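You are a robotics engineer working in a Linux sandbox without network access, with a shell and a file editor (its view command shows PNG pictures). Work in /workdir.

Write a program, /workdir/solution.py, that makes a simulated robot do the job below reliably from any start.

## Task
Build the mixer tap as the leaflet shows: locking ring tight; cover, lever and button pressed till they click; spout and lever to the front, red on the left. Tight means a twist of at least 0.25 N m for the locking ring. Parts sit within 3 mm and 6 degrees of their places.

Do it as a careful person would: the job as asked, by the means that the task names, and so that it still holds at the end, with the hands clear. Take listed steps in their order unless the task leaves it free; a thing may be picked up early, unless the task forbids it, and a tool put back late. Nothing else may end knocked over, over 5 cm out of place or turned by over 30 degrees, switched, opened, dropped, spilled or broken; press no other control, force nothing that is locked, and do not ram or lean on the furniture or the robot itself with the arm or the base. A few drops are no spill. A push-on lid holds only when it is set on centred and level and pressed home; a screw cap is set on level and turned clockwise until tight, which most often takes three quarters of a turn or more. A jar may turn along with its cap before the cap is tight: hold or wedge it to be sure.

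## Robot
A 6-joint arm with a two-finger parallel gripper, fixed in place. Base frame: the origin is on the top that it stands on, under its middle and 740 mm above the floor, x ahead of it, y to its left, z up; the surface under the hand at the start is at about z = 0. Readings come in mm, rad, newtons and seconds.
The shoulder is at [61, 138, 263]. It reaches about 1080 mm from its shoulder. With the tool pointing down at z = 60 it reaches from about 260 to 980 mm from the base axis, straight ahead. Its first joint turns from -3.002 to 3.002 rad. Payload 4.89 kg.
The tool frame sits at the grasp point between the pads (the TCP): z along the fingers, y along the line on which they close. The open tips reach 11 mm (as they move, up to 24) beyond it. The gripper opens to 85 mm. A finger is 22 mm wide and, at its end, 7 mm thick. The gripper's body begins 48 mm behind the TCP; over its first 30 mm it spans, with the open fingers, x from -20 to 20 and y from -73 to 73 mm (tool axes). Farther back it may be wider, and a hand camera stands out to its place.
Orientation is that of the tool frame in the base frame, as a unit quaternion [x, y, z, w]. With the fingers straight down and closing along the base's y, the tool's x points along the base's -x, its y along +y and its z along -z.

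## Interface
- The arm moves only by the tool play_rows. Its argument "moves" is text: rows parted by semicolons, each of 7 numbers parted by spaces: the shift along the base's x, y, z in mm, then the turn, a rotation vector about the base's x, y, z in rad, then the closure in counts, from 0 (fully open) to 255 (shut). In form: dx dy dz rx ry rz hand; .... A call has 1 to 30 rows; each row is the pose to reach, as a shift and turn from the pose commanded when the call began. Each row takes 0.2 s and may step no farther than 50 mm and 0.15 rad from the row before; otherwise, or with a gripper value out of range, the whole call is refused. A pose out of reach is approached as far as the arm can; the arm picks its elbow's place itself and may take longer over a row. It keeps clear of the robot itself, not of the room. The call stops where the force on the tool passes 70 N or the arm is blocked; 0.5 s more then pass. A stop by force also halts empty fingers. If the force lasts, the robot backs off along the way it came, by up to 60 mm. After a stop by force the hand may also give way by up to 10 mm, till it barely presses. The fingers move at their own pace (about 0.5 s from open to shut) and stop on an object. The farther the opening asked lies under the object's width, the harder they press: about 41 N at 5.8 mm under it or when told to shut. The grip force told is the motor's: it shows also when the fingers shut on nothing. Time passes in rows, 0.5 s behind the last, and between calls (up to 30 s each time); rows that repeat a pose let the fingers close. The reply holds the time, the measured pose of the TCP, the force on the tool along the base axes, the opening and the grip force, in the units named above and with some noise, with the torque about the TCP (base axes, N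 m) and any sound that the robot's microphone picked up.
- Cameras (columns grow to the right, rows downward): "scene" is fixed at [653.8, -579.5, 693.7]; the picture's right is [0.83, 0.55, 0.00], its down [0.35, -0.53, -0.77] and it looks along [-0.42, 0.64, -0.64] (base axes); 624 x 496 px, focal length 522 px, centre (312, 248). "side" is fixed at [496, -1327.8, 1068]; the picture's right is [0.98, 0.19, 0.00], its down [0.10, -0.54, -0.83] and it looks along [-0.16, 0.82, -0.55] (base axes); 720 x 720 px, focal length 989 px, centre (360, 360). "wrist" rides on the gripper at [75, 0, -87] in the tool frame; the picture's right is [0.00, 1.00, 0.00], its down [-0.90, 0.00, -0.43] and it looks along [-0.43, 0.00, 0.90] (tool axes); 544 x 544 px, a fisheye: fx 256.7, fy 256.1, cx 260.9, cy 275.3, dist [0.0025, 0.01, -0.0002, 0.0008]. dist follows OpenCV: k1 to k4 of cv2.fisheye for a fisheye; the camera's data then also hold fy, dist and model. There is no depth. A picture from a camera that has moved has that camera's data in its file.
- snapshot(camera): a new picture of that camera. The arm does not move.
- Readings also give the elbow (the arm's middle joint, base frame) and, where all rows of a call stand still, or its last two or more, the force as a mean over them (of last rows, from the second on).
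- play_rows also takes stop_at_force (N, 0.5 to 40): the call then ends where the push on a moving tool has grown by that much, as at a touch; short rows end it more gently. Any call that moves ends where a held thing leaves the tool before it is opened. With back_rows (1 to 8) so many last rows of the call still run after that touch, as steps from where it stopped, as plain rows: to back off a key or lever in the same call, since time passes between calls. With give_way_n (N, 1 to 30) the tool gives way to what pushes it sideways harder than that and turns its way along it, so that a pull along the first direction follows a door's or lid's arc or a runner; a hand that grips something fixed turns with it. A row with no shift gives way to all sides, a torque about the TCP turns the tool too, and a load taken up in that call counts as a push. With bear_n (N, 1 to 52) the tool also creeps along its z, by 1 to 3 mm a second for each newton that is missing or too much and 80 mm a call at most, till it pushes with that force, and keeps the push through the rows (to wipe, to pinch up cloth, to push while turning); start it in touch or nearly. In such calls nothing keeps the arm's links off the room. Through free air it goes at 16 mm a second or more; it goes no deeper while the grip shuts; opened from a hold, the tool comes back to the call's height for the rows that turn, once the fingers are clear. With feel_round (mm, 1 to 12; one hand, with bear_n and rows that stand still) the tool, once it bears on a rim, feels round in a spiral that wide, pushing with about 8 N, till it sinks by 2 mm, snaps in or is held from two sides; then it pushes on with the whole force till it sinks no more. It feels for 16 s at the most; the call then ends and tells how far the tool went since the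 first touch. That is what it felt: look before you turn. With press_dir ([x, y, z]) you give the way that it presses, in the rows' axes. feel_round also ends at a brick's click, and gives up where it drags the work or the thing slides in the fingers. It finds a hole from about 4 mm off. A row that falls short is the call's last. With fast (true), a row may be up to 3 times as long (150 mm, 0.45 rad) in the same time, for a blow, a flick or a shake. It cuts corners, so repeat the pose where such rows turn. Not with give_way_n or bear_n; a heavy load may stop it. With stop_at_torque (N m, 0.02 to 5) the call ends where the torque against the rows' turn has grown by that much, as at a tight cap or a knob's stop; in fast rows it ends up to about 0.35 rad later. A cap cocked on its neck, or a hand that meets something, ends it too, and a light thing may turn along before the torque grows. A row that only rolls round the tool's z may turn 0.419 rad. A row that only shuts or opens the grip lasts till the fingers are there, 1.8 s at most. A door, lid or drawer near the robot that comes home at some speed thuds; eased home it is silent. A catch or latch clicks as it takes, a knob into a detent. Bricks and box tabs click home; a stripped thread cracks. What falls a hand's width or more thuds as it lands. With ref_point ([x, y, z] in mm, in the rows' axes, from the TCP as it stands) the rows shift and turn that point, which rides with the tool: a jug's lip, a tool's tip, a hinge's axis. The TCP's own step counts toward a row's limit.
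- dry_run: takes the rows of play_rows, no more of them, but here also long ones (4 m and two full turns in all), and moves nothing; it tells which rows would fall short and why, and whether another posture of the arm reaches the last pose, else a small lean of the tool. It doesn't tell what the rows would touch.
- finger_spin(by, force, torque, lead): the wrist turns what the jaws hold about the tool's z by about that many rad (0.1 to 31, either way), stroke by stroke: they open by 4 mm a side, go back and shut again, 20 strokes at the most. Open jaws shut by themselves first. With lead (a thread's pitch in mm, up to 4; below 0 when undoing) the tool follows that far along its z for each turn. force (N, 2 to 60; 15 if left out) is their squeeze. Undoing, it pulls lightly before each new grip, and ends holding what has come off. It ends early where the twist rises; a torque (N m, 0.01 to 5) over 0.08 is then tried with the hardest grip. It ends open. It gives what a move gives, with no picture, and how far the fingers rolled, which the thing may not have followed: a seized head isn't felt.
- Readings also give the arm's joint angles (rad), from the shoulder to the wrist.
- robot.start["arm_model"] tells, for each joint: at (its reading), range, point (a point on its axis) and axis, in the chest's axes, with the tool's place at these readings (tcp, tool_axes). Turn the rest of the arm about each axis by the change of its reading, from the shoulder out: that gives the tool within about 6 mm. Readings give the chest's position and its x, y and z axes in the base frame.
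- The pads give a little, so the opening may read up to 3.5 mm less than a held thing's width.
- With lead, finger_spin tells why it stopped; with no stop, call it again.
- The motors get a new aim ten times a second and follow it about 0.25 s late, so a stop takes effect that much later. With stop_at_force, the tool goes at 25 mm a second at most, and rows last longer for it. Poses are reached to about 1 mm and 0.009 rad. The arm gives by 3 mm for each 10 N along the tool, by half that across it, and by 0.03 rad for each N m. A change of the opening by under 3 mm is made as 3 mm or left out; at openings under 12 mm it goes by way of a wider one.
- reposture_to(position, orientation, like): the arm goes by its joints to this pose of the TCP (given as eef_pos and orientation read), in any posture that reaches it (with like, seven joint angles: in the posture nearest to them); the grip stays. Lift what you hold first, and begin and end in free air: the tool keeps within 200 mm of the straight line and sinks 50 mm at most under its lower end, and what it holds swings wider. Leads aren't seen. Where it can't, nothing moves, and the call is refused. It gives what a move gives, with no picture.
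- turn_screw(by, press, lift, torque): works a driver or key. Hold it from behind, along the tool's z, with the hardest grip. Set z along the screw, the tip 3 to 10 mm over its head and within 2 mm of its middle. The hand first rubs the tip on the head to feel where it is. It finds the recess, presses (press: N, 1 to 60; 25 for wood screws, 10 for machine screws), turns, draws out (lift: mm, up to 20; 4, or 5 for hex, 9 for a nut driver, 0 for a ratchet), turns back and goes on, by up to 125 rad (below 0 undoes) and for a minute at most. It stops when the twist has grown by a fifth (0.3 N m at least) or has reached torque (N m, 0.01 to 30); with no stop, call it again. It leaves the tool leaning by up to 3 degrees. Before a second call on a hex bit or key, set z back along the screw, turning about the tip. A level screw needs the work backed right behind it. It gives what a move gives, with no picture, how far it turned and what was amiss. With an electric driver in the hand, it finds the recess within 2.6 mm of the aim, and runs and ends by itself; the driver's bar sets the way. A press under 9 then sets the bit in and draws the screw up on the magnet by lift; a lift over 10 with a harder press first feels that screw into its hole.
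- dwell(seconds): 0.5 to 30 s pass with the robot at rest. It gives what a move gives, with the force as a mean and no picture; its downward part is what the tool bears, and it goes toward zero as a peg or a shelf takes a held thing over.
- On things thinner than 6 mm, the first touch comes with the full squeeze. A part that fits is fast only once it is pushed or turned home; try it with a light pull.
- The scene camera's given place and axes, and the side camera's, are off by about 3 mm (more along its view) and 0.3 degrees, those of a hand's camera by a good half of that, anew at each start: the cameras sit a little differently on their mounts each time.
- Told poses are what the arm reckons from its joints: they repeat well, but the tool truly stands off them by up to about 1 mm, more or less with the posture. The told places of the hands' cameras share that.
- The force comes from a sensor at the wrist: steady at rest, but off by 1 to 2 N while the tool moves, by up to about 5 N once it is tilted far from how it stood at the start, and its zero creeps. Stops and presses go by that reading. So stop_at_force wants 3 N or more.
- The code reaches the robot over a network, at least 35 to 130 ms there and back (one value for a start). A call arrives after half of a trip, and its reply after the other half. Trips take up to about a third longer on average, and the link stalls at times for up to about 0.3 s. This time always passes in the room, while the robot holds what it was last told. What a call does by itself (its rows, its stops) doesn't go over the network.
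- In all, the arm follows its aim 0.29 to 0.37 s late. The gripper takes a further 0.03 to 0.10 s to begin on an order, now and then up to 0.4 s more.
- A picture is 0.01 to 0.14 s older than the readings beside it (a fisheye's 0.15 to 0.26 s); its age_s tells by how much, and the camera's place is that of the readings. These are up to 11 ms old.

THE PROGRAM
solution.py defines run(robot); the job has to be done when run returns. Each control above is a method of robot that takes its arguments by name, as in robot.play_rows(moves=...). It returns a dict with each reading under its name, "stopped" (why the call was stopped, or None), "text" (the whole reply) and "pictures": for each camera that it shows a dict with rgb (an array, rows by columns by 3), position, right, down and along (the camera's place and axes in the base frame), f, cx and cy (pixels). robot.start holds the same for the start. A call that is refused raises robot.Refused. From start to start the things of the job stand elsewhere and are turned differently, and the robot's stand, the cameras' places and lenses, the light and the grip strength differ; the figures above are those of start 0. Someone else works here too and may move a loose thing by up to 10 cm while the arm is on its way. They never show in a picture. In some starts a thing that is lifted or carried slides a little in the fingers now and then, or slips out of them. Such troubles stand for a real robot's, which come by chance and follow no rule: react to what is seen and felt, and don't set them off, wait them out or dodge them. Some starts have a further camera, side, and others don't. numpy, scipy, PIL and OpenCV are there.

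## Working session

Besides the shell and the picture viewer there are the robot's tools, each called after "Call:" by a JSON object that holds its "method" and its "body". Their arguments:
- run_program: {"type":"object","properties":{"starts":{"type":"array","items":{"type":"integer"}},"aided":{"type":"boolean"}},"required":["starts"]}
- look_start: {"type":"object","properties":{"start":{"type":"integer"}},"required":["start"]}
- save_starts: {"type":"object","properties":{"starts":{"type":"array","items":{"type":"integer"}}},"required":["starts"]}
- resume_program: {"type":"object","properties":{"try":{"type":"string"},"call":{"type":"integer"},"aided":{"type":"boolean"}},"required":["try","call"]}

Start 0 reads:
time_s: 0.0
eef_pos: [496.1, 131.0, 304.1]
orientation: [0.0, 1.0, 0.001, 0.0]
wrist_force: [0.0, 0.0, 0.0]
moment: [0.0, 0.0, 0.0]
grip_width: 85.2
gripper_force: 0.0
joint angles: [-0.007, -0.072, 0.0, 2.011, 1.937, 1.569, -0.007]
elbow: [29.2, 7.0, 687.1]
chest position: [-0.2, 0.0, 263.0]
chest axes: [[1.0, 0.0002, 0.0], [-0.0002, 1.0, 0.0], [0.0, 0.0, 1.0]]
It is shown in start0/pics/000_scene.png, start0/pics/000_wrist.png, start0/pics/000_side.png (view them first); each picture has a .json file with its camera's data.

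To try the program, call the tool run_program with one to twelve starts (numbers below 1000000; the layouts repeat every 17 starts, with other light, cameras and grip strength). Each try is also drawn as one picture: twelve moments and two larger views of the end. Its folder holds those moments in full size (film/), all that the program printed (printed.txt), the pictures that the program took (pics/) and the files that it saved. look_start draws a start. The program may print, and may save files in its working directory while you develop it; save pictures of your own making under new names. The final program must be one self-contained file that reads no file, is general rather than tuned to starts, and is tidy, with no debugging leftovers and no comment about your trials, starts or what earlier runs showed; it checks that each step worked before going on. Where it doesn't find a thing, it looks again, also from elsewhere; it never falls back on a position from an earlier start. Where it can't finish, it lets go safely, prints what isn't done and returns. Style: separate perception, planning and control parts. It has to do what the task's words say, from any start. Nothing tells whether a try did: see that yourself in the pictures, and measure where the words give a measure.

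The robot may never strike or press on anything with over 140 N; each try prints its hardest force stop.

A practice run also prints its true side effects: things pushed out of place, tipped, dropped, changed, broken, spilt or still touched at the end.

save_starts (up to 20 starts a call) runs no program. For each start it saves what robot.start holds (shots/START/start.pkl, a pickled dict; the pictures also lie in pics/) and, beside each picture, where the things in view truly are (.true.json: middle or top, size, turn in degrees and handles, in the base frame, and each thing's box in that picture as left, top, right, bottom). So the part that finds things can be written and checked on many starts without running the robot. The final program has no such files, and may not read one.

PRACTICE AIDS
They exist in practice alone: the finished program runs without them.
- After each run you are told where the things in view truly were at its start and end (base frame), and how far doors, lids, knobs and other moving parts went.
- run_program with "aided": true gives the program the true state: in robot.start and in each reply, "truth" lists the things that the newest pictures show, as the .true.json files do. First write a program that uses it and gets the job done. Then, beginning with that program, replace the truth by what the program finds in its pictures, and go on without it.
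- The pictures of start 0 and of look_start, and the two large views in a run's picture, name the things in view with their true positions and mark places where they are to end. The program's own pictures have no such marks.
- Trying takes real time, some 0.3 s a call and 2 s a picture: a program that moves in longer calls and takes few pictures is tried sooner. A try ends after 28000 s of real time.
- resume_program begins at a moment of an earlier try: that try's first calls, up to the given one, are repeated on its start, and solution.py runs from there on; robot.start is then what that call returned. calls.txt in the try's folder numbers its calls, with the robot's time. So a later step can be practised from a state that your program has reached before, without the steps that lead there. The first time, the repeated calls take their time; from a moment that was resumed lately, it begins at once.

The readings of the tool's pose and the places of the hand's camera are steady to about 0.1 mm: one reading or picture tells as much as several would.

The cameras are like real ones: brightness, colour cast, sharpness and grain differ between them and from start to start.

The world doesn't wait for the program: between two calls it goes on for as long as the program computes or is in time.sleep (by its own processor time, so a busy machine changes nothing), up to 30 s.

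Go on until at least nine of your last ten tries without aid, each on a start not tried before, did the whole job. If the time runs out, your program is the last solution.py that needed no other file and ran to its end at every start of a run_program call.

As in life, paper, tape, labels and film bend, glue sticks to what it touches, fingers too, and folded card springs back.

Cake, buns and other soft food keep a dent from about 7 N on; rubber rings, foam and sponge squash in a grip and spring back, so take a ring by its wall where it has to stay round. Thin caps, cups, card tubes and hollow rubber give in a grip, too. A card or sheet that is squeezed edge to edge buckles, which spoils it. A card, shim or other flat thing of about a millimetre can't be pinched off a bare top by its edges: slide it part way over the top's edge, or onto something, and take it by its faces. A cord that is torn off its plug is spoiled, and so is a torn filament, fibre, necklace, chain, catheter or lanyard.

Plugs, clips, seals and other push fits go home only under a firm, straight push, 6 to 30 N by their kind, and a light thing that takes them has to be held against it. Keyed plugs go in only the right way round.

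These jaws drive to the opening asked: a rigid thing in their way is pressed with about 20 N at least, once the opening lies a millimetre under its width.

```bash
cd /workdir; ls -laR . | head -50; cat start0/pics/*.json; nproc; free -g; python3 -c "import numpy, scipy, cv2, PIL; print(numpy.__version__, scipy.__version__, cv2.__version__, PIL.__version__)"
```

```text
.:
total 16
drwxr-xr-x  4 agent agent 4096 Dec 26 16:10 .
drwxr-xr-x 22 root  root  4096 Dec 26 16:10 ..
drwxr-xr-x  2 agent agent 4096 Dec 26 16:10 pics
drwxr-xr-x  3 agent agent 4096 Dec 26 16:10 start0

./pics:
total 8
drwxr-xr-x 2 agent agent 4096 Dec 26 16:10 .
drwxr-xr-x 4 agent agent 4096 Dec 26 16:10 ..

./start0:
total 12
drwxr-xr-x 3 agent agent 4096 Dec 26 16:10 .
drwxr-xr-x 4 agent agent 4096 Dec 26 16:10 ..
drwxr-xr-x 2 agent agent 4096 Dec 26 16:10 pics

./start0/pics:
total 1456
drwxr-xr-x 2 agent agent   4096 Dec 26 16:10 .
drwxr-xr-x 3 agent agent   4096 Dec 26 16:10 ..
-rw-r--r-- 1 agent agent    192 Jan  1  1970 000_scene.json
-rw-r--r-- 1 agent agent 423042 Jan  1  1970 000_scene.png
-rw-r--r-- 1 agent agent    196 Jan  1  1970 000_side.json
-rw-r--r-- 1 agent agent 654163 Jan  1  1970 000_side.png
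-rw-r--r-- 1 agent agent    268 Jan  1  1970 000_wrist.json
-rw-r--r-- 1 agent agent 389029 Jan  1  1970 000_wrist.png
{"position": [653.8, -579.5, 693.7], "right": [0.8345, 0.551, 0.0], "down": [0.3525, -0.5339, -0.7685], "along": [-0.4235, 0.6413, -0.6398], "f": 522.0, "cx": 312.0, "cy": 248.0, "age_s": 0.1}{"position": [496.0, -1327.8, 1068.0], "right": [0.9819, 0.1895, 0.0], "down": [0.1043, -0.5403, -0.835], "along": [-0.1583, 0.8199, -0.5502], "f": 989.1, "cx": 360.0, "cy": 360.0, "age_s": 0.097}{"position": [421.9, 131.1, 391.6], "right": [0.0014, 1.0, -0.0004], "down": [0.9036, -0.0011, 0.4285], "along": [0.4285, -0.0009, -0.9036], "f": 256.7, "cx": 260.9, "cy": 275.3, "fy": 256.1, "dist": [0.0025, 0.01, -0.0002, 0.0008], "model": "fisheye", "age_s": 0.173}2
               total        used        free      shared  buff/cache   available
Mem:               3           0           3           0           0           3
Swap:              0           0           0
2.3.5 1.16.1 4.12.0 12.3.0
```

View /workdir/start0/pics/000_scene.png

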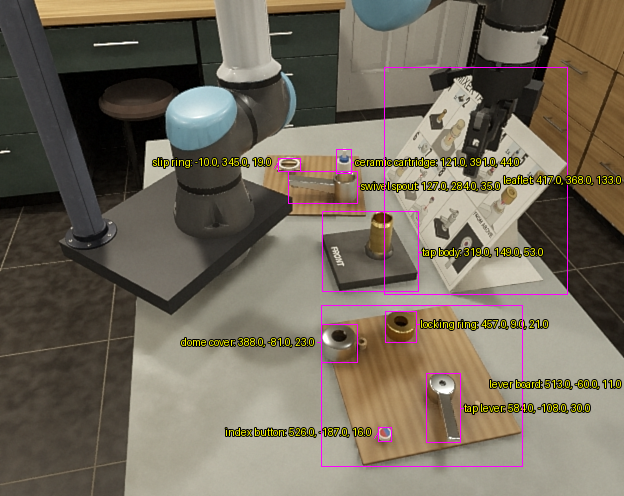

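View /workdir/start0/pics/000_wrist.png

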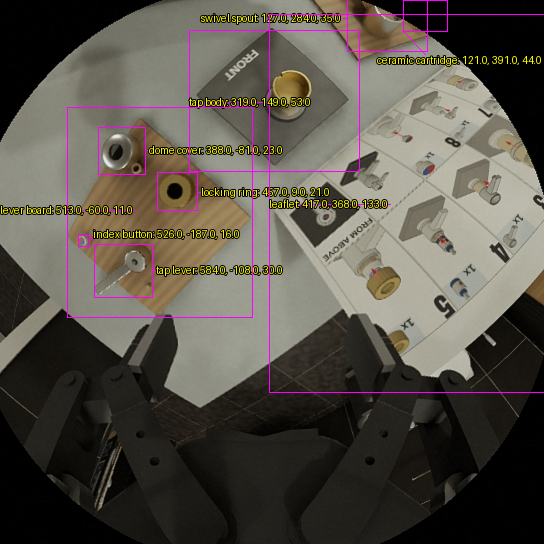

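View /workdir/start0/pics/000_side.png

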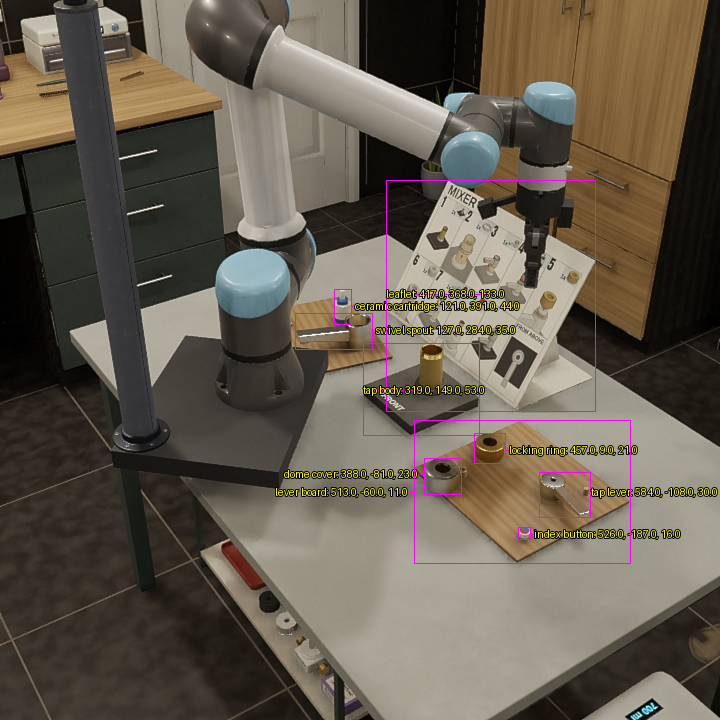

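Call:
{"method": "save_starts", "body": {"starts": [0,1,2,3,4,5,6,7,8,9,10,11,12,13,14,15,16]}}

```text
shots/0: start.pkl, pics/000_scene.true.json, pics/000_wrist.true.json, pics/000_side.true.json
shots/1: start.pkl, pics/000_scene.true.json, pics/000_wrist.true.json, pics/000_side.true.json
shots/2: start.pkl, pics/000_scene.true.json, pics/000_wrist.true.json, pics/000_side.true.json
shots/3: start.pkl, pics/000_scene.true.json, pics/000_wrist.true.json, pics/000_side.true.json
shots/4: start.pkl, pics/000_scene.true.json, pics/000_wrist.true.json, pics/000_side.true.json
shots/5: start.pkl, pics/000_scene.true.json, pics/000_wrist.true.json, pics/000_side.true.json
shots/6: start.pkl, pics/000_scene.true.json, pics/000_wrist.true.json, pics/000_side.true.json
shots/7: start.pkl, pics/000_scene.true.json, pics/000_wrist.true.json, pics/000_side.true.json
shots/8: start.pkl, pics/000_scene.true.json, pics/000_wrist.true.json, pics/000_side.true.json
shots/9: start.pkl, pics/000_scene.true.json, pics/000_wrist.true.json, pics/000_side.true.json
shots/10: start.pkl, pics/000_scene.true.json, pics/000_wrist.true.json, pics/000_side.true.json
shots/11: start.pkl, pics/000_scene.true.json, pics/000_wrist.true.json, pics/000_side.true.json
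shots/12: start.pkl, pics/000_scene.true.json, pics/000_wrist.true.json, pics/000_side.true.json
shots/13: start.pkl, pics/000_scene.true.json, pics/000_wrist.true.json, pics/000_side.true.json
shots/14: start.pkl, pics/000_scene.true.json, pics/000_wrist.true.json, pics/000_side.true.json
shots/15: start.pkl, pics/000_scene.true.json, pics/000_wrist.true.json, pics/000_side.true.json
shots/16: start.pkl, pics/000_scene.true.json, pics/000_wrist.true.json, pics/000_side.true.json
```

```bash
cd /workdir; ls -R shots/0; cat shots/0/pics/000_scene.true.json; echo; python3 -c "
import pickle
s=pickle.load(open('shots/0/start.pkl','rb'))
for k,v in s.items():
    if k!='pictures': print(k,':',v)
for k,v in s['pictures'].items():
    print(k,{a:(b if a!='rgb' else b.shape) for a,b in v.items()})
"
```

```text
shots/0:
pics
start.pkl

shots/0/pics:
000_scene.json
000_scene.png
000_scene.true.json
000_side.json
000_side.png
000_side.true.json
000_wrist.json
000_wrist.png
000_wrist.true.json
{"time_s": 0.0, "things": [{"name": "slip ring", "centre": [-10.0, 345.0, 19.0], "size": [52.0, 52.0, 8.0], "yaw": -57.0, "tilt": 0, "foot_top_z": [15.0, 23.0], "box": [278, 158, 300, 171]}, {"name": "swivel spout", "centre": [127.0, 284.0, 35.0], "size": [52.0, 154.0, 56.0], "yaw": -57.0, "tilt": 3, "foot_top_z": [3.0, 66.0], "box": [288, 171, 357, 203]}, {"name": "ceramic cartridge", "centre": [121.0, 391.0, 44.0], "size": [35.0, 38.0, 72.0], "yaw": -152.0, "tilt": 0, "foot_top_z": [8.0, 80.0], "box": [336, 149, 351, 173]}, {"name": "locking ring", "centre": [457.0, 9.0, 21.0], "size": [49.0, 49.0, 25.0], "yaw": -79.0, "tilt": 0, "foot_top_z": [8.0, 33.0], "box": [385, 311, 416, 342]}, {"name": "dome cover", "centre": [388.0, -81.0, 23.0], "size": [57.0, 57.0, 30.0], "yaw": -77.0, "tilt":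 0, "foot_top_z": [8.0, 38.0], "box": [321, 324, 357, 362]}, {"name": "tap lever", "centre": [584.0, -108.0, 30.0], "size": [40.0, 120.0, 43.0], "yaw": 29.0, "tilt": 0, "foot_top_z": [8.0, 51.0], "box": [426, 373, 460, 442]}, {"name": "index button", "centre": [526.0, -187.0, 16.0], "size": [18.0, 18.0, 15.0], "yaw": 54.0, "tilt": 0, "foot_top_z": [8.0, 23.0], "box": [378, 427, 391, 441]}, {"name": "leaflet", "centre": [417.0, 368.0, 133.0], "size": [420.0, 193.0, 265.0], "yaw": -46.0, "tilt": 0, "foot_top_z": [0.0, 265.0], "box": [384, 67, 567, 294]}, {"name": "tap body", "centre": [319.0, 149.0, 53.0], "size": [150.0, 155.0, 105.0], "yaw": -45.0, "tilt": 0, "foot_top_z": [0.0, 105.0], "box": [322, 211, 418, 291]}, {"name": "lever board", "centre": [513.0, -60.0, 11.0], "size": [260.0, 240.0, 22.0], "yaw": -45.0, "tilt": 0, "foot_top_z": [0.0, 22.0], "box": [321, 305, 522, 466]}]}
stopped : None
text : time_s: 0.0
eef_pos: [496.1, 131.0, 304.1]
orientation: [0.0, 1.0, 0.001, 0.0]
wrist_force: [0.0, 0.0, 0.0]
moment: [0.0, 0.0, 0.0]
grip_width: 85.2
gripper_force: 0.0
joint angles: [-0.007, -0.072, 0.0, 2.011, 1.937, 1.569, -0.007]
elbow: [29.2, 7.0, 687.1]
chest position: [-0.2, 0.0, 263.0]
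chest axes: [[1.0, 0.0002, 0.0], [-0.0002, 1.0, 0.0], [0.0, 0.0, 1.0]]
time_s : 0.0
eef_pos : [496.1, 131.0, 304.1]
orientation : [0.0, 1.0, 0.001, 0.0]
wrist_force : [0.0, 0.0, 0.0]
moment : [0.0, 0.0, 0.0]
grip_width : 85.2
gripper_force : 0.0
joint angles : [-0.007, -0.072, 0.0, 2.011, 1.937, 1.569, -0.007]
elbow : [29.2, 7.0, 687.1]
chest position : [-0.2, 0.0, 263.0]
chest axes : [[1.0, 0.0002, 0.0], [-0.0002, 1.0, 0.0], [0.0, 0.0, 1.0]]
arm_model : {'at': [-0.00733, -0.07226, 0.0, 2.0101, 1.93749, 1.56975, -0.00663], 'range': [[-2.96706, 2.96706], [-1.65806, 1.95477], [0.0, 0.0], [0.03491, 2.86234], [-1.15192, 4.76475], [-2.96706, 2.96706], [-3.05433, 3.05433]], 'point': [[60.0, 0.0, 0.0], [61.0, 138.0, 0.0], [61.0, 138.0, 0.0], [29.4, 7.2, 423.9], [395.2, 4.5, 283.2], [396.2, 131.5, 283.2], [496.1, 130.9, 183.2]], 'axis': [[0.0, 0.0, 1.0], [0.0074, 1.0, 0.0], [0.0, 0.0, 0.0], [0.0074, 1.0, 0.0], [-0.0074, -1.0, 0.0], [-1.0, 0.0074, 0.0005], [-0.0005, 0.0011, -1.0]], 'slides': [False, False, False, False, False, False, False], 'tcp': [496.1, 131.1, 41.1], 'tool_axes': [[-1.0, 0.0008, 0.0005], [0.0008, 1.0, 0.0011], [-0.0005, 0.0011, -1.0]]}
scene {'position': array([ 653.8, -579.5,  693.7]), 'right': array([0.8345, 0.551 , 0.    ]), 'down': array([ 0.3525, -0.5339, -0.7685]), 'along': array([-0.4235,  0.6413, -0.6398]), 'f': 522.0, 'cx': 312.0, 'cy': 248.0, 'age_s': 0.1, 'rgb': (496, 624, 3)}
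wrist {'position': array([421.9, 131.1, 391.6]), 'right': array([ 1.4e-03,  1.0e+00, -4.0e-04]), 'down': array([ 0.9036, -0.0011,  0.4285]), 'along': array([ 4.285e-01, -9.000e-04, -9.036e-01]), 'f': 256.7, 'cx': 260.9, 'cy': 275.3, 'fy': 256.1, 'dist': array([ 0.0025,  0.01  , -0.0002,  0.0008]), 'model': 'fisheye', 'age_s': 0.173, 'rgb': (544, 544, 3)}
side {'position': array([  496. , -1327.8,  1068. ]), 'right': array([0.9819, 0.1895, 0.    ]), 'down': array([ 0.1043, -0.5403, -0.835 ]), 'along': array([-0.1583,  0.8199, -0.5502]), 'f': 989.1, 'cx': 360.0, 'cy': 360.0, 'age_s': 0.097, 'rgb': (720, 720, 3)}
```

```bash
cd /workdir; python3 -c "
import json,glob,pickle
for i in range(17):
    th={}
    for c in ['scene','side','wrist']:
        for t in json.load(open(f'shots/{i}/pics/000_{c}.true.json'))['things']:
            th[t['name']]=t
    s=pickle.load(open(f'shots/{i}/start.pkl','rb'))
    print('---',i,s['eef_pos'],s['orientation'],s['pictures']['scene']['position'],s['pictures']['scene']['f'],s['pictures']['wrist']['f'])
    for n in sorted(th):
        t=th[n]
        print('  ',n,t['centre'],t['size'],t['yaw'],t['tilt'],t['foot_top_z'],{k:v for k,v in t.items() if k not in('name','centre','size','yaw','tilt','foot_top_z','box')} or '')
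"
python3 -c "
from PIL import Image
for c,n in (('scene',(624,496)),('wrist',(544,544))):
  for g in range(3):
    im=Image.new('RGB',(n[0]*3,n[1]*2))
    for j in range(6):
        i=g*6+j
        if i<17: im.paste(Image.open(f'shots/{i}/pics/000_{c}.png'),((j%3)*n[0],(j//3)*n[1]))
    im.save(f'pics/m_{c}{g}.png')
"
```

```text
--- 0 [496.1, 131.0, 304.1] [0.0, 1.0, 0.001, 0.0] [ 653.8 -579.5  693.7] 522.0 256.7
   ceramic cartridge [121.0, 391.0, 44.0] [35.0, 38.0, 72.0] -152.0 0 [8.0, 80.0] 
   dome cover [388.0, -81.0, 23.0] [57.0, 57.0, 30.0] -77.0 0 [8.0, 38.0] 
   index button [526.0, -187.0, 16.0] [18.0, 18.0, 15.0] 54.0 0 [8.0, 23.0] 
   leaflet [417.0, 368.0, 133.0] [420.0, 193.0, 265.0] -46.0 0 [0.0, 265.0] 
   lever board [513.0, -60.0, 11.0] [260.0, 240.0, 22.0] -45.0 0 [0.0, 22.0] 
   locking ring [457.0, 9.0, 21.0] [49.0, 49.0, 25.0] -79.0 0 [8.0, 33.0] 
   slip ring [-10.0, 345.0, 19.0] [52.0, 52.0, 8.0] -57.0 0 [15.0, 23.0] 
   swivel spout [127.0, 284.0, 35.0] [52.0, 154.0, 56.0] -57.0 3 [3.0, 66.0] 
   tap body [319.0, 149.0, 53.0] [150.0, 155.0, 105.0] -45.0 0 [0.0, 105.0] 
   tap lever [584.0, -108.0, 30.0] [40.0, 120.0, 43.0] 29.0 0 [8.0, 51.0] 
--- 1 [480.3, -37.8, 259.9] [0.0, 1.0, 0.0, 0.0] [  37.9 -729.7  832.9] 493.0 256.7
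   ceramic cartridge [383.0, 235.0, 44.0] [35.0, 38.0, 72.0] -178.0 0 [8.0, 80.0] 
   dome cover [242.0, -429.0, 23.0] [57.0, 57.0, 30.0] -97.0 0 [8.0, 38.0] 
   index button [241.0, -507.0, 16.0] [18.0, 18.0, 15.0] -102.0 0 [8.0, 23.0] 
   leaflet [561.0, -82.0, 133.0] [420.0, 193.0, 265.0] -90.0 0 [0.0, 265.0] 
   locking ring [211.0, -307.0, 21.0] [49.0, 49.0, 25.0] 67.0 0 [8.0, 33.0] 
   slip ring [214.0, 236.0, 19.0] [52.0, 52.0, 8.0] -79.0 0 [15.0, 23.0] 
   spout board [285.0, 183.0, 19.0] [260.0, 240.0, 38.0] -79.0 0 [0.0, 38.0] 
   swivel spout [318.0, 128.0, 35.0] [52.0, 154.0, 56.0] -79.0 3 [3.0, 66.0] 
   tap body [331.0, -120.0, 53.0] [150.0, 155.0, 105.0] -90.0 0 [0.0, 105.0] 
   tap lever [366.0, -468.0, 30.0] [40.0, 120.0, 43.0] -54.0 0 [8.0, 51.0] 
--- 2 [509.0, 108.7, 316.9] [0.002, 1.0, 0.0, 0.0] [-116.1  570.9  829.9] 483.0 256.7
   ceramic cartridge [313.0, 342.0, 44.0] [35.0, 38.0, 72.0] -160.0 0 [8.0, 80.0] 
   dome cover [422.0, -276.0, 23.0] [57.0, 57.0, 30.0] -34.0 0 [8.0, 38.0] 
   index button [253.0, -308.0, 16.0] [18.0, 18.0, 15.0] -6.0 0 [8.0, 23.0] 
   leaflet [561.0, 84.0, 133.0] [420.0, 193.0, 265.0] -92.0 0 [0.0, 265.0] 
   locking ring [326.0, -96.0, 21.0] [49.0, 49.0, 25.0] 51.0 0 [8.0, 33.0] 
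   slip ring [227.0, 401.0, 19.0] [52.0, 52.0, 8.0] -88.0 0 [15.0, 23.0] 
   spout board [289.0, 339.0, 19.0] [260.0, 240.0, 38.0] -88.0 0 [0.0, 38.0] 
   swivel spout [315.0, 280.0, 35.0] [52.0, 154.0, 56.0] -88.0 3 [3.0, 66.0] 
   tap body [331.0, 80.0, 53.0] [150.0, 155.0, 105.0] -90.0 0 [0.0, 105.0] 
   tap lever [368.0, -178.0, 30.0] [40.0, 120.0, 43.0] 93.0 0 [8.0, 51.0] 
--- 3 [216.6, 381.5, 274.2] [0.0, 1.0, 0.0, 0.0] [ 347.4 -719.3 1111.8] 681.4 256.7
   ceramic cartridge [107.0, 387.0, 44.0] [35.0, 38.0, 72.0] 105.0 0 [8.0, 80.0] 
   dome cover [400.0, -72.0, 23.0] [57.0, 57.0, 30.0] -169.0 0 [8.0, 38.0] 
   index button [395.0, 34.0, 16.0] [18.0, 18.0, 15.0] -10.0 0 [8.0, 23.0] 
   leaflet [440.0, 341.0, 133.0] [420.0, 193.0, 265.0] -45.0 0 [0.0, 265.0] 
   locking ring [452.0, 57.0, 21.0] [49.0, 49.0, 25.0] -39.0 0 [8.0, 33.0] 
   slip ring [-10.0, 363.0, 19.0] [52.0, 52.0, 8.0] -54.0 0 [15.0, 23.0] 
   spout board [77.0, 345.0, 19.0] [260.0, 240.0, 38.0] -54.0 0 [0.0, 38.0] 
   swivel spout [130.0, 310.0, 35.0] [52.0, 154.0, 56.0] -54.0 3 [3.0, 66.0] 
   tap body [283.0, 184.0, 53.0] [150.0, 155.0, 105.0] -45.0 0 [0.0, 105.0] 
   tap lever [575.0, -20.0, 30.0] [40.0, 120.0, 43.0] 82.0 0 [8.0, 51.0] 
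--- 4 [196.7, 425.8, 306.2] [0.0, 1.0, 0.0, 0.0] [ 405.6 -498.5  910.3] 518.0 256.7
   ceramic cartridge [86.0, 418.0, 44.0] [35.0, 38.0, 72.0] 39.0 0 [8.0, 80.0] 
   dome cover [520.0, -137.0, 23.0] [57.0, 57.0, 30.0] 43.0 0 [8.0, 38.0] 
   index button [385.0, -54.0, 16.0] [18.0, 18.0, 15.0] -103.0 0 [8.0, 23.0] 
   leaflet [468.0, 313.0, 133.0] [420.0, 193.0, 265.0] -44.0 0 [0.0, 265.0] 
   locking ring [468.0, -17.0, 21.0] [49.0, 49.0, 25.0] -162.0 0 [8.0, 33.0] 
   slip ring [3.0, 315.0, 19.0] [52.0, 52.0, 8.0] -58.0 0 [15.0, 23.0] 
   spout board [88.0, 291.0, 19.0] [260.0, 240.0, 38.0] -58.0 0 [0.0, 38.0] 
   swivel spout [139.0, 252.0, 35.0] [52.0, 154.0, 56.0] -58.0 3 [3.0, 66.0] 
   tap body [319.0, 149.0, 53.0] [150.0, 155.0, 105.0] -45.0 0 [0.0, 105.0] 
   tap lever [637.0, -101.0, 30.0] [40.0, 120.0, 43.0] 100.0 0 [8.0, 51.0] 
--- 5 [480.5, -262.6, 257.9] [0.0, 1.0, 0.001, 0.0] [ 886.6 -216.   782.9] 569.7 256.7
   ceramic cartridge [343.0, 247.0, 44.0] [35.0, 38.0, 72.0] 175.0 0 [8.0, 80.0] 
   dome cover [255.0, -411.0, 23.0] [57.0, 57.0, 30.0] -14.0 0 [8.0, 38.0] 
   index button [394.0, -270.0, 16.0] [18.0, 18.0, 15.0] 93.0 0 [8.0, 23.0] 
   leaflet [552.0, 0.0, 133.0] [420.0, 193.0, 265.0] -90.0 0 [0.0, 265.0] 
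   lever board [296.0, -331.0, 11.0] [260.0, 240.0, 22.0] -86.0 0 [0.0, 22.0] 
   locking ring [346.0, -258.0, 21.0] [49.0, 49.0, 25.0] -86.0 0 [8.0, 33.0] 
   slip ring [214.0, 328.0, 19.0] [52.0, 52.0, 8.0] -101.0 0 [15.0, 23.0] 
   swivel spout [270.0, 188.0, 35.0] [52.0, 154.0, 56.0] -101.0 3 [3.0, 66.0] 
   tap body [331.0, -20.0, 53.0] [150.0, 155.0, 105.0] -90.0 0 [0.0, 105.0] 
   tap lever [385.0, -347.0, 30.0] [40.0, 120.0, 43.0] 104.0 0 [8.0, 51.0] 
--- 6 [295.1, -536.8, 322.3] [0.0, 1.0, 0.0, 0.0] [1255.9  -24.   630.6] 558.9 256.7
   ceramic cartridge [820.0, -290.0, 44.0] [35.0, 38.0, 72.0] -68.0 0 [8.0, 80.0] 
   dome cover [257.0, -389.0, 23.0] [57.0, 57.0, 30.0] -74.0 0 [8.0, 38.0] 
   index button [238.0, -214.0, 16.0] [18.0, 18.0, 15.0] 77.0 0 [8.0, 23.0] 
   leaflet [479.0, -558.0, 133.0] [420.0, 193.0, 265.0] -180.0 0 [0.0, 265.0] 
   lever board [195.0, -320.0, 11.0] [260.0, 240.0, 22.0] -180.0 0 [0.0, 22.0] 
   locking ring [304.0, -221.0, 21.0] [49.0, 49.0, 25.0] -137.0 0 [8.0, 33.0] 
   slip ring [848.0, -214.0, 19.0] [52.0, 52.0, 8.0] -168.0 0 [15.0, 23.0] 
   swivel spout [744.0, -322.0, 35.0] [52.0, 154.0, 56.0] -167.0 3 [3.0, 66.0] 
   tap body [480.0, -330.0, 53.0] [150.0, 155.0, 105.0] -180.0 0 [0.0, 105.0] 
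   tap lever [134.0, -322.0, 30.0] [40.0, 120.0, 43.0] -23.0 0 [8.0, 51.0] 
--- 7 [528.4, 146.5, 256.7] [-0.001, 1.0, 0.0, 0.001] [ 581.6 -510.1  814.4] 496.6 256.7
   ceramic cartridge [356.0, 343.0, 44.0] [35.0, 38.0, 72.0] -36.0 0 [8.0, 80.0] 
   dome cover [234.0, -233.0, 23.0] [57.0, 57.0, 30.0] 69.0 0 [8.0, 38.0] 
   index button [299.0, -171.0, 16.0] [18.0, 18.0, 15.0] 160.0 0 [8.0, 23.0] 
   leaflet [558.0, 38.0, 133.0] [420.0, 193.0, 265.0] -92.0 0 [0.0, 265.0] 
   locking ring [354.0, -147.0, 21.0] [49.0, 49.0, 25.0] -86.0 0 [8.0, 33.0] 
   slip ring [223.0, 462.0, 19.0] [52.0, 52.0, 8.0] -113.0 0 [15.0, 23.0] 
   spout board [253.0, 379.0, 19.0] [260.0, 240.0, 38.0] -113.0 0 [0.0, 38.0] 
   swivel spout [251.0, 315.0, 35.0] [52.0, 154.0, 56.0] -113.0 3 [3.0, 66.0] 
   tap body [331.0, 80.0, 53.0] [150.0, 155.0, 105.0] -90.0 0 [0.0, 105.0] 
   tap lever [364.0, -296.0, 30.0] [40.0, 120.0, 43.0] 88.0 0 [8.0, 51.0] 
--- 8 [321.7, -291.3, 349.3] [0.0, 1.0, 0.0, -0.001] [1071.4  244.7  663.1] 599.8 256.7
   ceramic cartridge [845.0, -301.0, 44.0] [35.0, 38.0, 72.0] 88.0 0 [8.0, 80.0] 
   dome cover [236.0, -256.0, 23.0] [57.0, 57.0, 30.0] 20.0 0 [8.0, 38.0] 
   index button [210.0, -323.0, 16.0] [18.0, 18.0, 15.0] -116.0 0 [8.0, 23.0] 
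   leaflet [449.0, -536.0, 133.0] [420.0, 193.0, 265.0] -177.0 0 [0.0, 265.0] 
   lever board [198.0, -284.0, 11.0] [260.0, 240.0, 22.0] -176.0 0 [0.0, 22.0] 
   locking ring [148.0, -252.0, 21.0] [49.0, 49.0, 25.0] -10.0 0 [8.0, 33.0] 
   slip ring [832.0, -216.0, 19.0] [52.0, 52.0, 8.0] 167.0 0 [15.0, 23.0] 
   swivel spout [692.0, -269.0, 35.0] [52.0, 154.0, 56.0] 167.0 3 [3.0, 66.0] 
   tap body [480.0, -330.0, 53.0] [150.0, 155.0, 105.0] -180.0 0 [0.0, 105.0] 
   tap lever [118.0, -347.0, 30.0] [40.0, 120.0, 43.0] 97.0 0 [8.0, 51.0] 
--- 9 [530.3, 196.6, 316.9] [-0.001, 1.0, 0.001, 0.0] [  19.9 1144.   774.5] 490.0 256.7
   ceramic cartridge [227.0, 794.0, 44.0] [35.0, 38.0, 72.0] -13.0 0 [8.0, 80.0] 
   dome cover [397.0, 90.0, 23.0] [57.0, 57.0, 30.0] 17.0 0 [8.0, 38.0] 
   index button [405.0, 180.0, 16.0] [18.0, 18.0, 15.0] 143.0 0 [8.0, 23.0] 
   leaflet [554.0, 481.0, 133.0] [420.0, 193.0, 265.0] -89.0 0 [0.0, 265.0] 
   lever board [309.0, 200.0, 11.0] [260.0, 240.0, 22.0] -92.0 0 [0.0, 22.0] 
   locking ring [389.0, 302.0, 21.0] [49.0, 49.0, 25.0] 99.0 0 [8.0, 33.0] 
   slip ring [231.0, 856.0, 19.0] [52.0, 52.0, 8.0] -104.0 0 [15.0, 23.0] 
   swivel spout [281.0, 714.0, 35.0] [52.0, 154.0, 56.0] -104.0 3 [3.0, 66.0] 
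   tap lever [316.0, 103.0, 30.0] [40.0, 120.0, 43.0] -2.0 0 [8.0, 51.0] 
--- 10 [483.3, -235.3, 253.5] [0.0, 1.0, 0.0, 0.0] [776.5  64.6 918.3] 586.1 256.7
   ceramic cartridge [357.0, 343.0, 44.0] [35.0, 38.0, 72.0] 136.0 0 [8.0, 80.0] 
   dome cover [407.0, -217.0, 23.0] [57.0, 57.0, 30.0] 0.0 0 [8.0, 38.0] 
   index button [321.0, -234.0, 16.0] [18.0, 18.0, 15.0] 152.0 0 [8.0, 23.0] 
   leaflet [551.0, 83.0, 133.0] [420.0, 193.0, 265.0] -90.0 0 [0.0, 265.0] 
   lever board [299.0, -200.0, 11.0] [260.0, 240.0, 22.0] -93.0 0 [0.0, 22.0] 
   locking ring [322.0, -113.0, 21.0] [49.0, 49.0, 25.0] 3.0 0 [8.0, 33.0] 
   slip ring [240.0, 418.0, 19.0] [52.0, 52.0, 8.0] -104.0 0 [15.0, 23.0] 
   swivel spout [291.0, 277.0, 35.0] [52.0, 154.0, 56.0] -104.0 3 [3.0, 66.0] 
   tap body [331.0, 80.0, 53.0] [150.0, 155.0, 105.0] -90.0 0 [0.0, 105.0] 
   tap lever [379.0, -324.0, 30.0] [40.0, 120.0, 43.0] 58.0 0 [8.0, 51.0] 
--- 11 [570.0, 181.1, 307.2] [0.0, 1.0, 0.0, 0.0] [ -57.4 -745.4  656.4] 576.7 256.7
   ceramic cartridge [305.0, 276.0, 44.0] [35.0, 38.0, 72.0] -133.0 0 [8.0, 80.0] 
   dome cover [285.0, -306.0, 23.0] [57.0, 57.0, 30.0] 64.0 0 [8.0, 38.0] 
   index button [235.0, -387.0, 16.0] [18.0, 18.0, 15.0] -119.0 0 [8.0, 23.0] 
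   leaflet [558.0, -24.0, 133.0] [420.0, 193.0, 265.0] -91.0 0 [0.0, 265.0] 
   locking ring [381.0, -287.0, 21.0] [49.0, 49.0, 25.0] 25.0 0 [8.0, 33.0] 
   slip ring [235.0, 315.0, 19.0] [52.0, 52.0, 8.0] -84.0 0 [15.0, 23.0] 
   spout board [301.0, 257.0, 19.0] [260.0, 240.0, 38.0] -84.0 0 [0.0, 38.0] 
   swivel spout [330.0, 200.0, 35.0] [52.0, 154.0, 56.0] -84.0 3 [3.0, 66.0] 
   tap body [331.0, -20.0, 53.0] [150.0, 155.0, 105.0] -90.0 0 [0.0, 105.0] 
   tap lever [345.0, -390.0, 30.0] [40.0, 120.0, 43.0] -87.0 0 [8.0, 51.0] 
--- 12 [552.8, 86.1, 296.6] [0.001, 1.0, 0.0, 0.0] [  48.5 -834.5  758.9] 494.6 256.7
   ceramic cartridge [363.0, 209.0, 44.0] [35.0, 38.0, 72.0] -21.0 0 [8.0, 80.0] 
   dome cover [231.0, -510.0, 23.0] [57.0, 57.0, 30.0] 98.0 0 [8.0, 38.0] 
   index button [387.0, -427.0, 16.0] [18.0, 18.0, 15.0] 160.0 0 [8.0, 23.0] 
   leaflet [552.0, -120.0, 133.0] [420.0, 193.0, 265.0] -90.0 0 [0.0, 265.0] 
   locking ring [291.0, -370.0, 21.0] [49.0, 49.0, 25.0] -15.0 0 [8.0, 33.0] 
   slip ring [245.0, 264.0, 19.0] [52.0, 52.0, 8.0] -96.0 0 [15.0, 23.0] 
   spout board [299.0, 193.0, 19.0] [260.0, 240.0, 38.0] -96.0 0 [0.0, 38.0] 
   swivel spout [316.0, 131.0, 35.0] [52.0, 154.0, 56.0] -95.0 3 [3.0, 66.0] 
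   tap body [330.0, -120.0, 53.0] [150.0, 155.0, 105.0] -90.0 0 [0.0, 105.0] 
   tap lever [350.0, -485.0, 30.0] [40.0, 120.0, 43.0] -90.0 0 [8.0, 51.0] 
--- 13 [444.8, 5.3, 260.2] [-0.001, 1.0, 0.0, 0.001] [ 811.  -858.5  826.2] 681.4 256.7
   ceramic cartridge [89.0, 441.0, 44.0] [35.0, 38.0, 72.0] 136.0 0 [8.0, 80.0] 
   dome cover [470.0, -131.0, 23.0] [57.0, 57.0, 30.0] -173.0 0 [8.0, 38.0] 
   index button [412.0, -67.0, 16.0] [18.0, 18.0, 15.0] -89.0 0 [8.0, 23.0] 
   leaflet [522.0, 250.0, 133.0] [420.0, 193.0, 265.0] -39.0 0 [0.0, 265.0] 
   lever board [486.0, -97.0, 11.0] [260.0, 240.0, 22.0] -38.0 0 [0.0, 22.0] 
   locking ring [496.0, 10.0, 21.0] [49.0, 49.0, 25.0] 53.0 0 [8.0, 33.0] 
   slip ring [-6.0, 321.0, 19.0] [52.0, 52.0, 8.0] -49.0 0 [15.0, 23.0] 
   swivel spout [138.0, 280.0, 35.0] [52.0, 154.0, 56.0] -49.0 3 [3.0, 66.0] 
   tap body [319.0, 149.0, 53.0] [150.0, 155.0, 105.0] -45.0 0 [0.0, 105.0] 
   tap lever [562.0, -103.0, 30.0] [40.0, 120.0, 43.0] -133.0 0 [8.0, 51.0] 
--- 14 [360.0, -335.1, 254.7] [-0.001, 1.0, 0.0, 0.0] [909.2 -21.4 882.5] 541.4 256.7
   ceramic cartridge [720.0, -320.0, 44.0] [35.0, 38.0, 72.0] -84.0 0 [8.0, 80.0] 
   dome cover [260.0, -239.0, 23.0] [57.0, 57.0, 30.0] -18.0 0 [8.0, 38.0] 
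   index button [287.0, -311.0, 16.0] [18.0, 18.0, 15.0] -69.0 0 [8.0, 23.0] 
   leaflet [480.0, -552.0, 133.0] [420.0, 193.0, 265.0] -180.0 0 [0.0, 265.0] 
   lever board [188.0, -316.0, 11.0] [260.0, 240.0, 22.0] -180.0 0 [0.0, 22.0] 
   locking ring [275.0, -398.0, 21.0] [49.0, 49.0, 25.0] 123.0 0 [8.0, 33.0] 
   slip ring [779.0, -245.0, 19.0] [52.0, 52.0, 8.0] -179.0 0 [15.0, 23.0] 
   spout board [715.0, -306.0, 19.0] [260.0, 240.0, 38.0] -179.0 0 [0.0, 38.0] 
   swivel spout [656.0, -330.0, 35.0] [52.0, 154.0, 56.0] -179.0 3 [3.0, 66.0] 
   tap body [480.0, -330.0, 53.0] [150.0, 155.0, 105.0] -180.0 0 [0.0, 105.0] 
   tap lever [148.0, -393.0, 30.0] [40.0, 120.0, 43.0] -37.0 0 [8.0, 51.0] 
--- 15 [256.0, 439.9, 341.3] [0.0, 1.0, 0.0, 0.0] [-223.7  739.5  689.6] 623.9 256.7
   ceramic cartridge [291.0, 463.0, 44.0] [35.0, 38.0, 72.0] 71.0 0 [8.0, 80.0] 
   dome cover [364.0, -104.0, 23.0] [57.0, 57.0, 30.0] -178.0 0 [8.0, 38.0] 
   index button [429.0, -93.0, 16.0] [18.0, 18.0, 15.0] -135.0 0 [8.0, 23.0] 
   locking ring [236.0, -90.0, 21.0] [49.0, 49.0, 25.0] -143.0 0 [8.0, 33.0] 
   slip ring [253.0, 525.0, 19.0] [52.0, 52.0, 8.0] -89.0 0 [15.0, 23.0] 
   spout board [315.0, 461.0, 19.0] [260.0, 240.0, 38.0] -89.0 0 [0.0, 38.0] 
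   swivel spout [339.0, 402.0, 35.0] [52.0, 154.0, 56.0] -89.0 3 [3.0, 66.0] 
   tap body [331.0, 180.0, 53.0] [150.0, 155.0, 105.0] -90.0 0 [0.0, 105.0] 
   tap lever [373.0, -197.0, 30.0] [40.0, 120.0, 43.0] 98.0 0 [8.0, 51.0] 
--- 16 [575.4, 88.2, 284.1] [0.001, 1.0, 0.0, -0.001] [ 119.4 -760.7  631.7] 544.4 256.7
   ceramic cartridge [372.0, 405.0, 44.0] [35.0, 38.0, 72.0] 92.0 0 [8.0, 80.0] 
   dome cover [234.0, -311.0, 23.0] [57.0, 57.0, 30.0] 151.0 0 [8.0, 38.0] 
   index button [319.0, -108.0, 16.0] [18.0, 18.0, 15.0] -101.0 0 [8.0, 23.0] 
   leaflet [551.0, 63.0, 133.0] [420.0, 193.0, 265.0] -91.0 0 [0.0, 265.0] 
   locking ring [234.0, -193.0, 21.0] [49.0, 49.0, 25.0] 112.0 0 [8.0, 33.0] 
   slip ring [226.0, 396.0, 19.0] [52.0, 52.0, 8.0] -83.0 0 [15.0, 23.0] 
   swivel spout [323.0, 282.0, 35.0] [52.0, 154.0, 56.0] -83.0 3 [3.0, 66.0] 
   tap body [331.0, 80.0, 53.0] [150.0, 155.0, 105.0] -90.0 0 [0.0, 105.0] 
   tap lever [372.0, -240.0, 30.0] [40.0, 120.0, 43.0] 111.0 0 [8.0, 51.0] 
```

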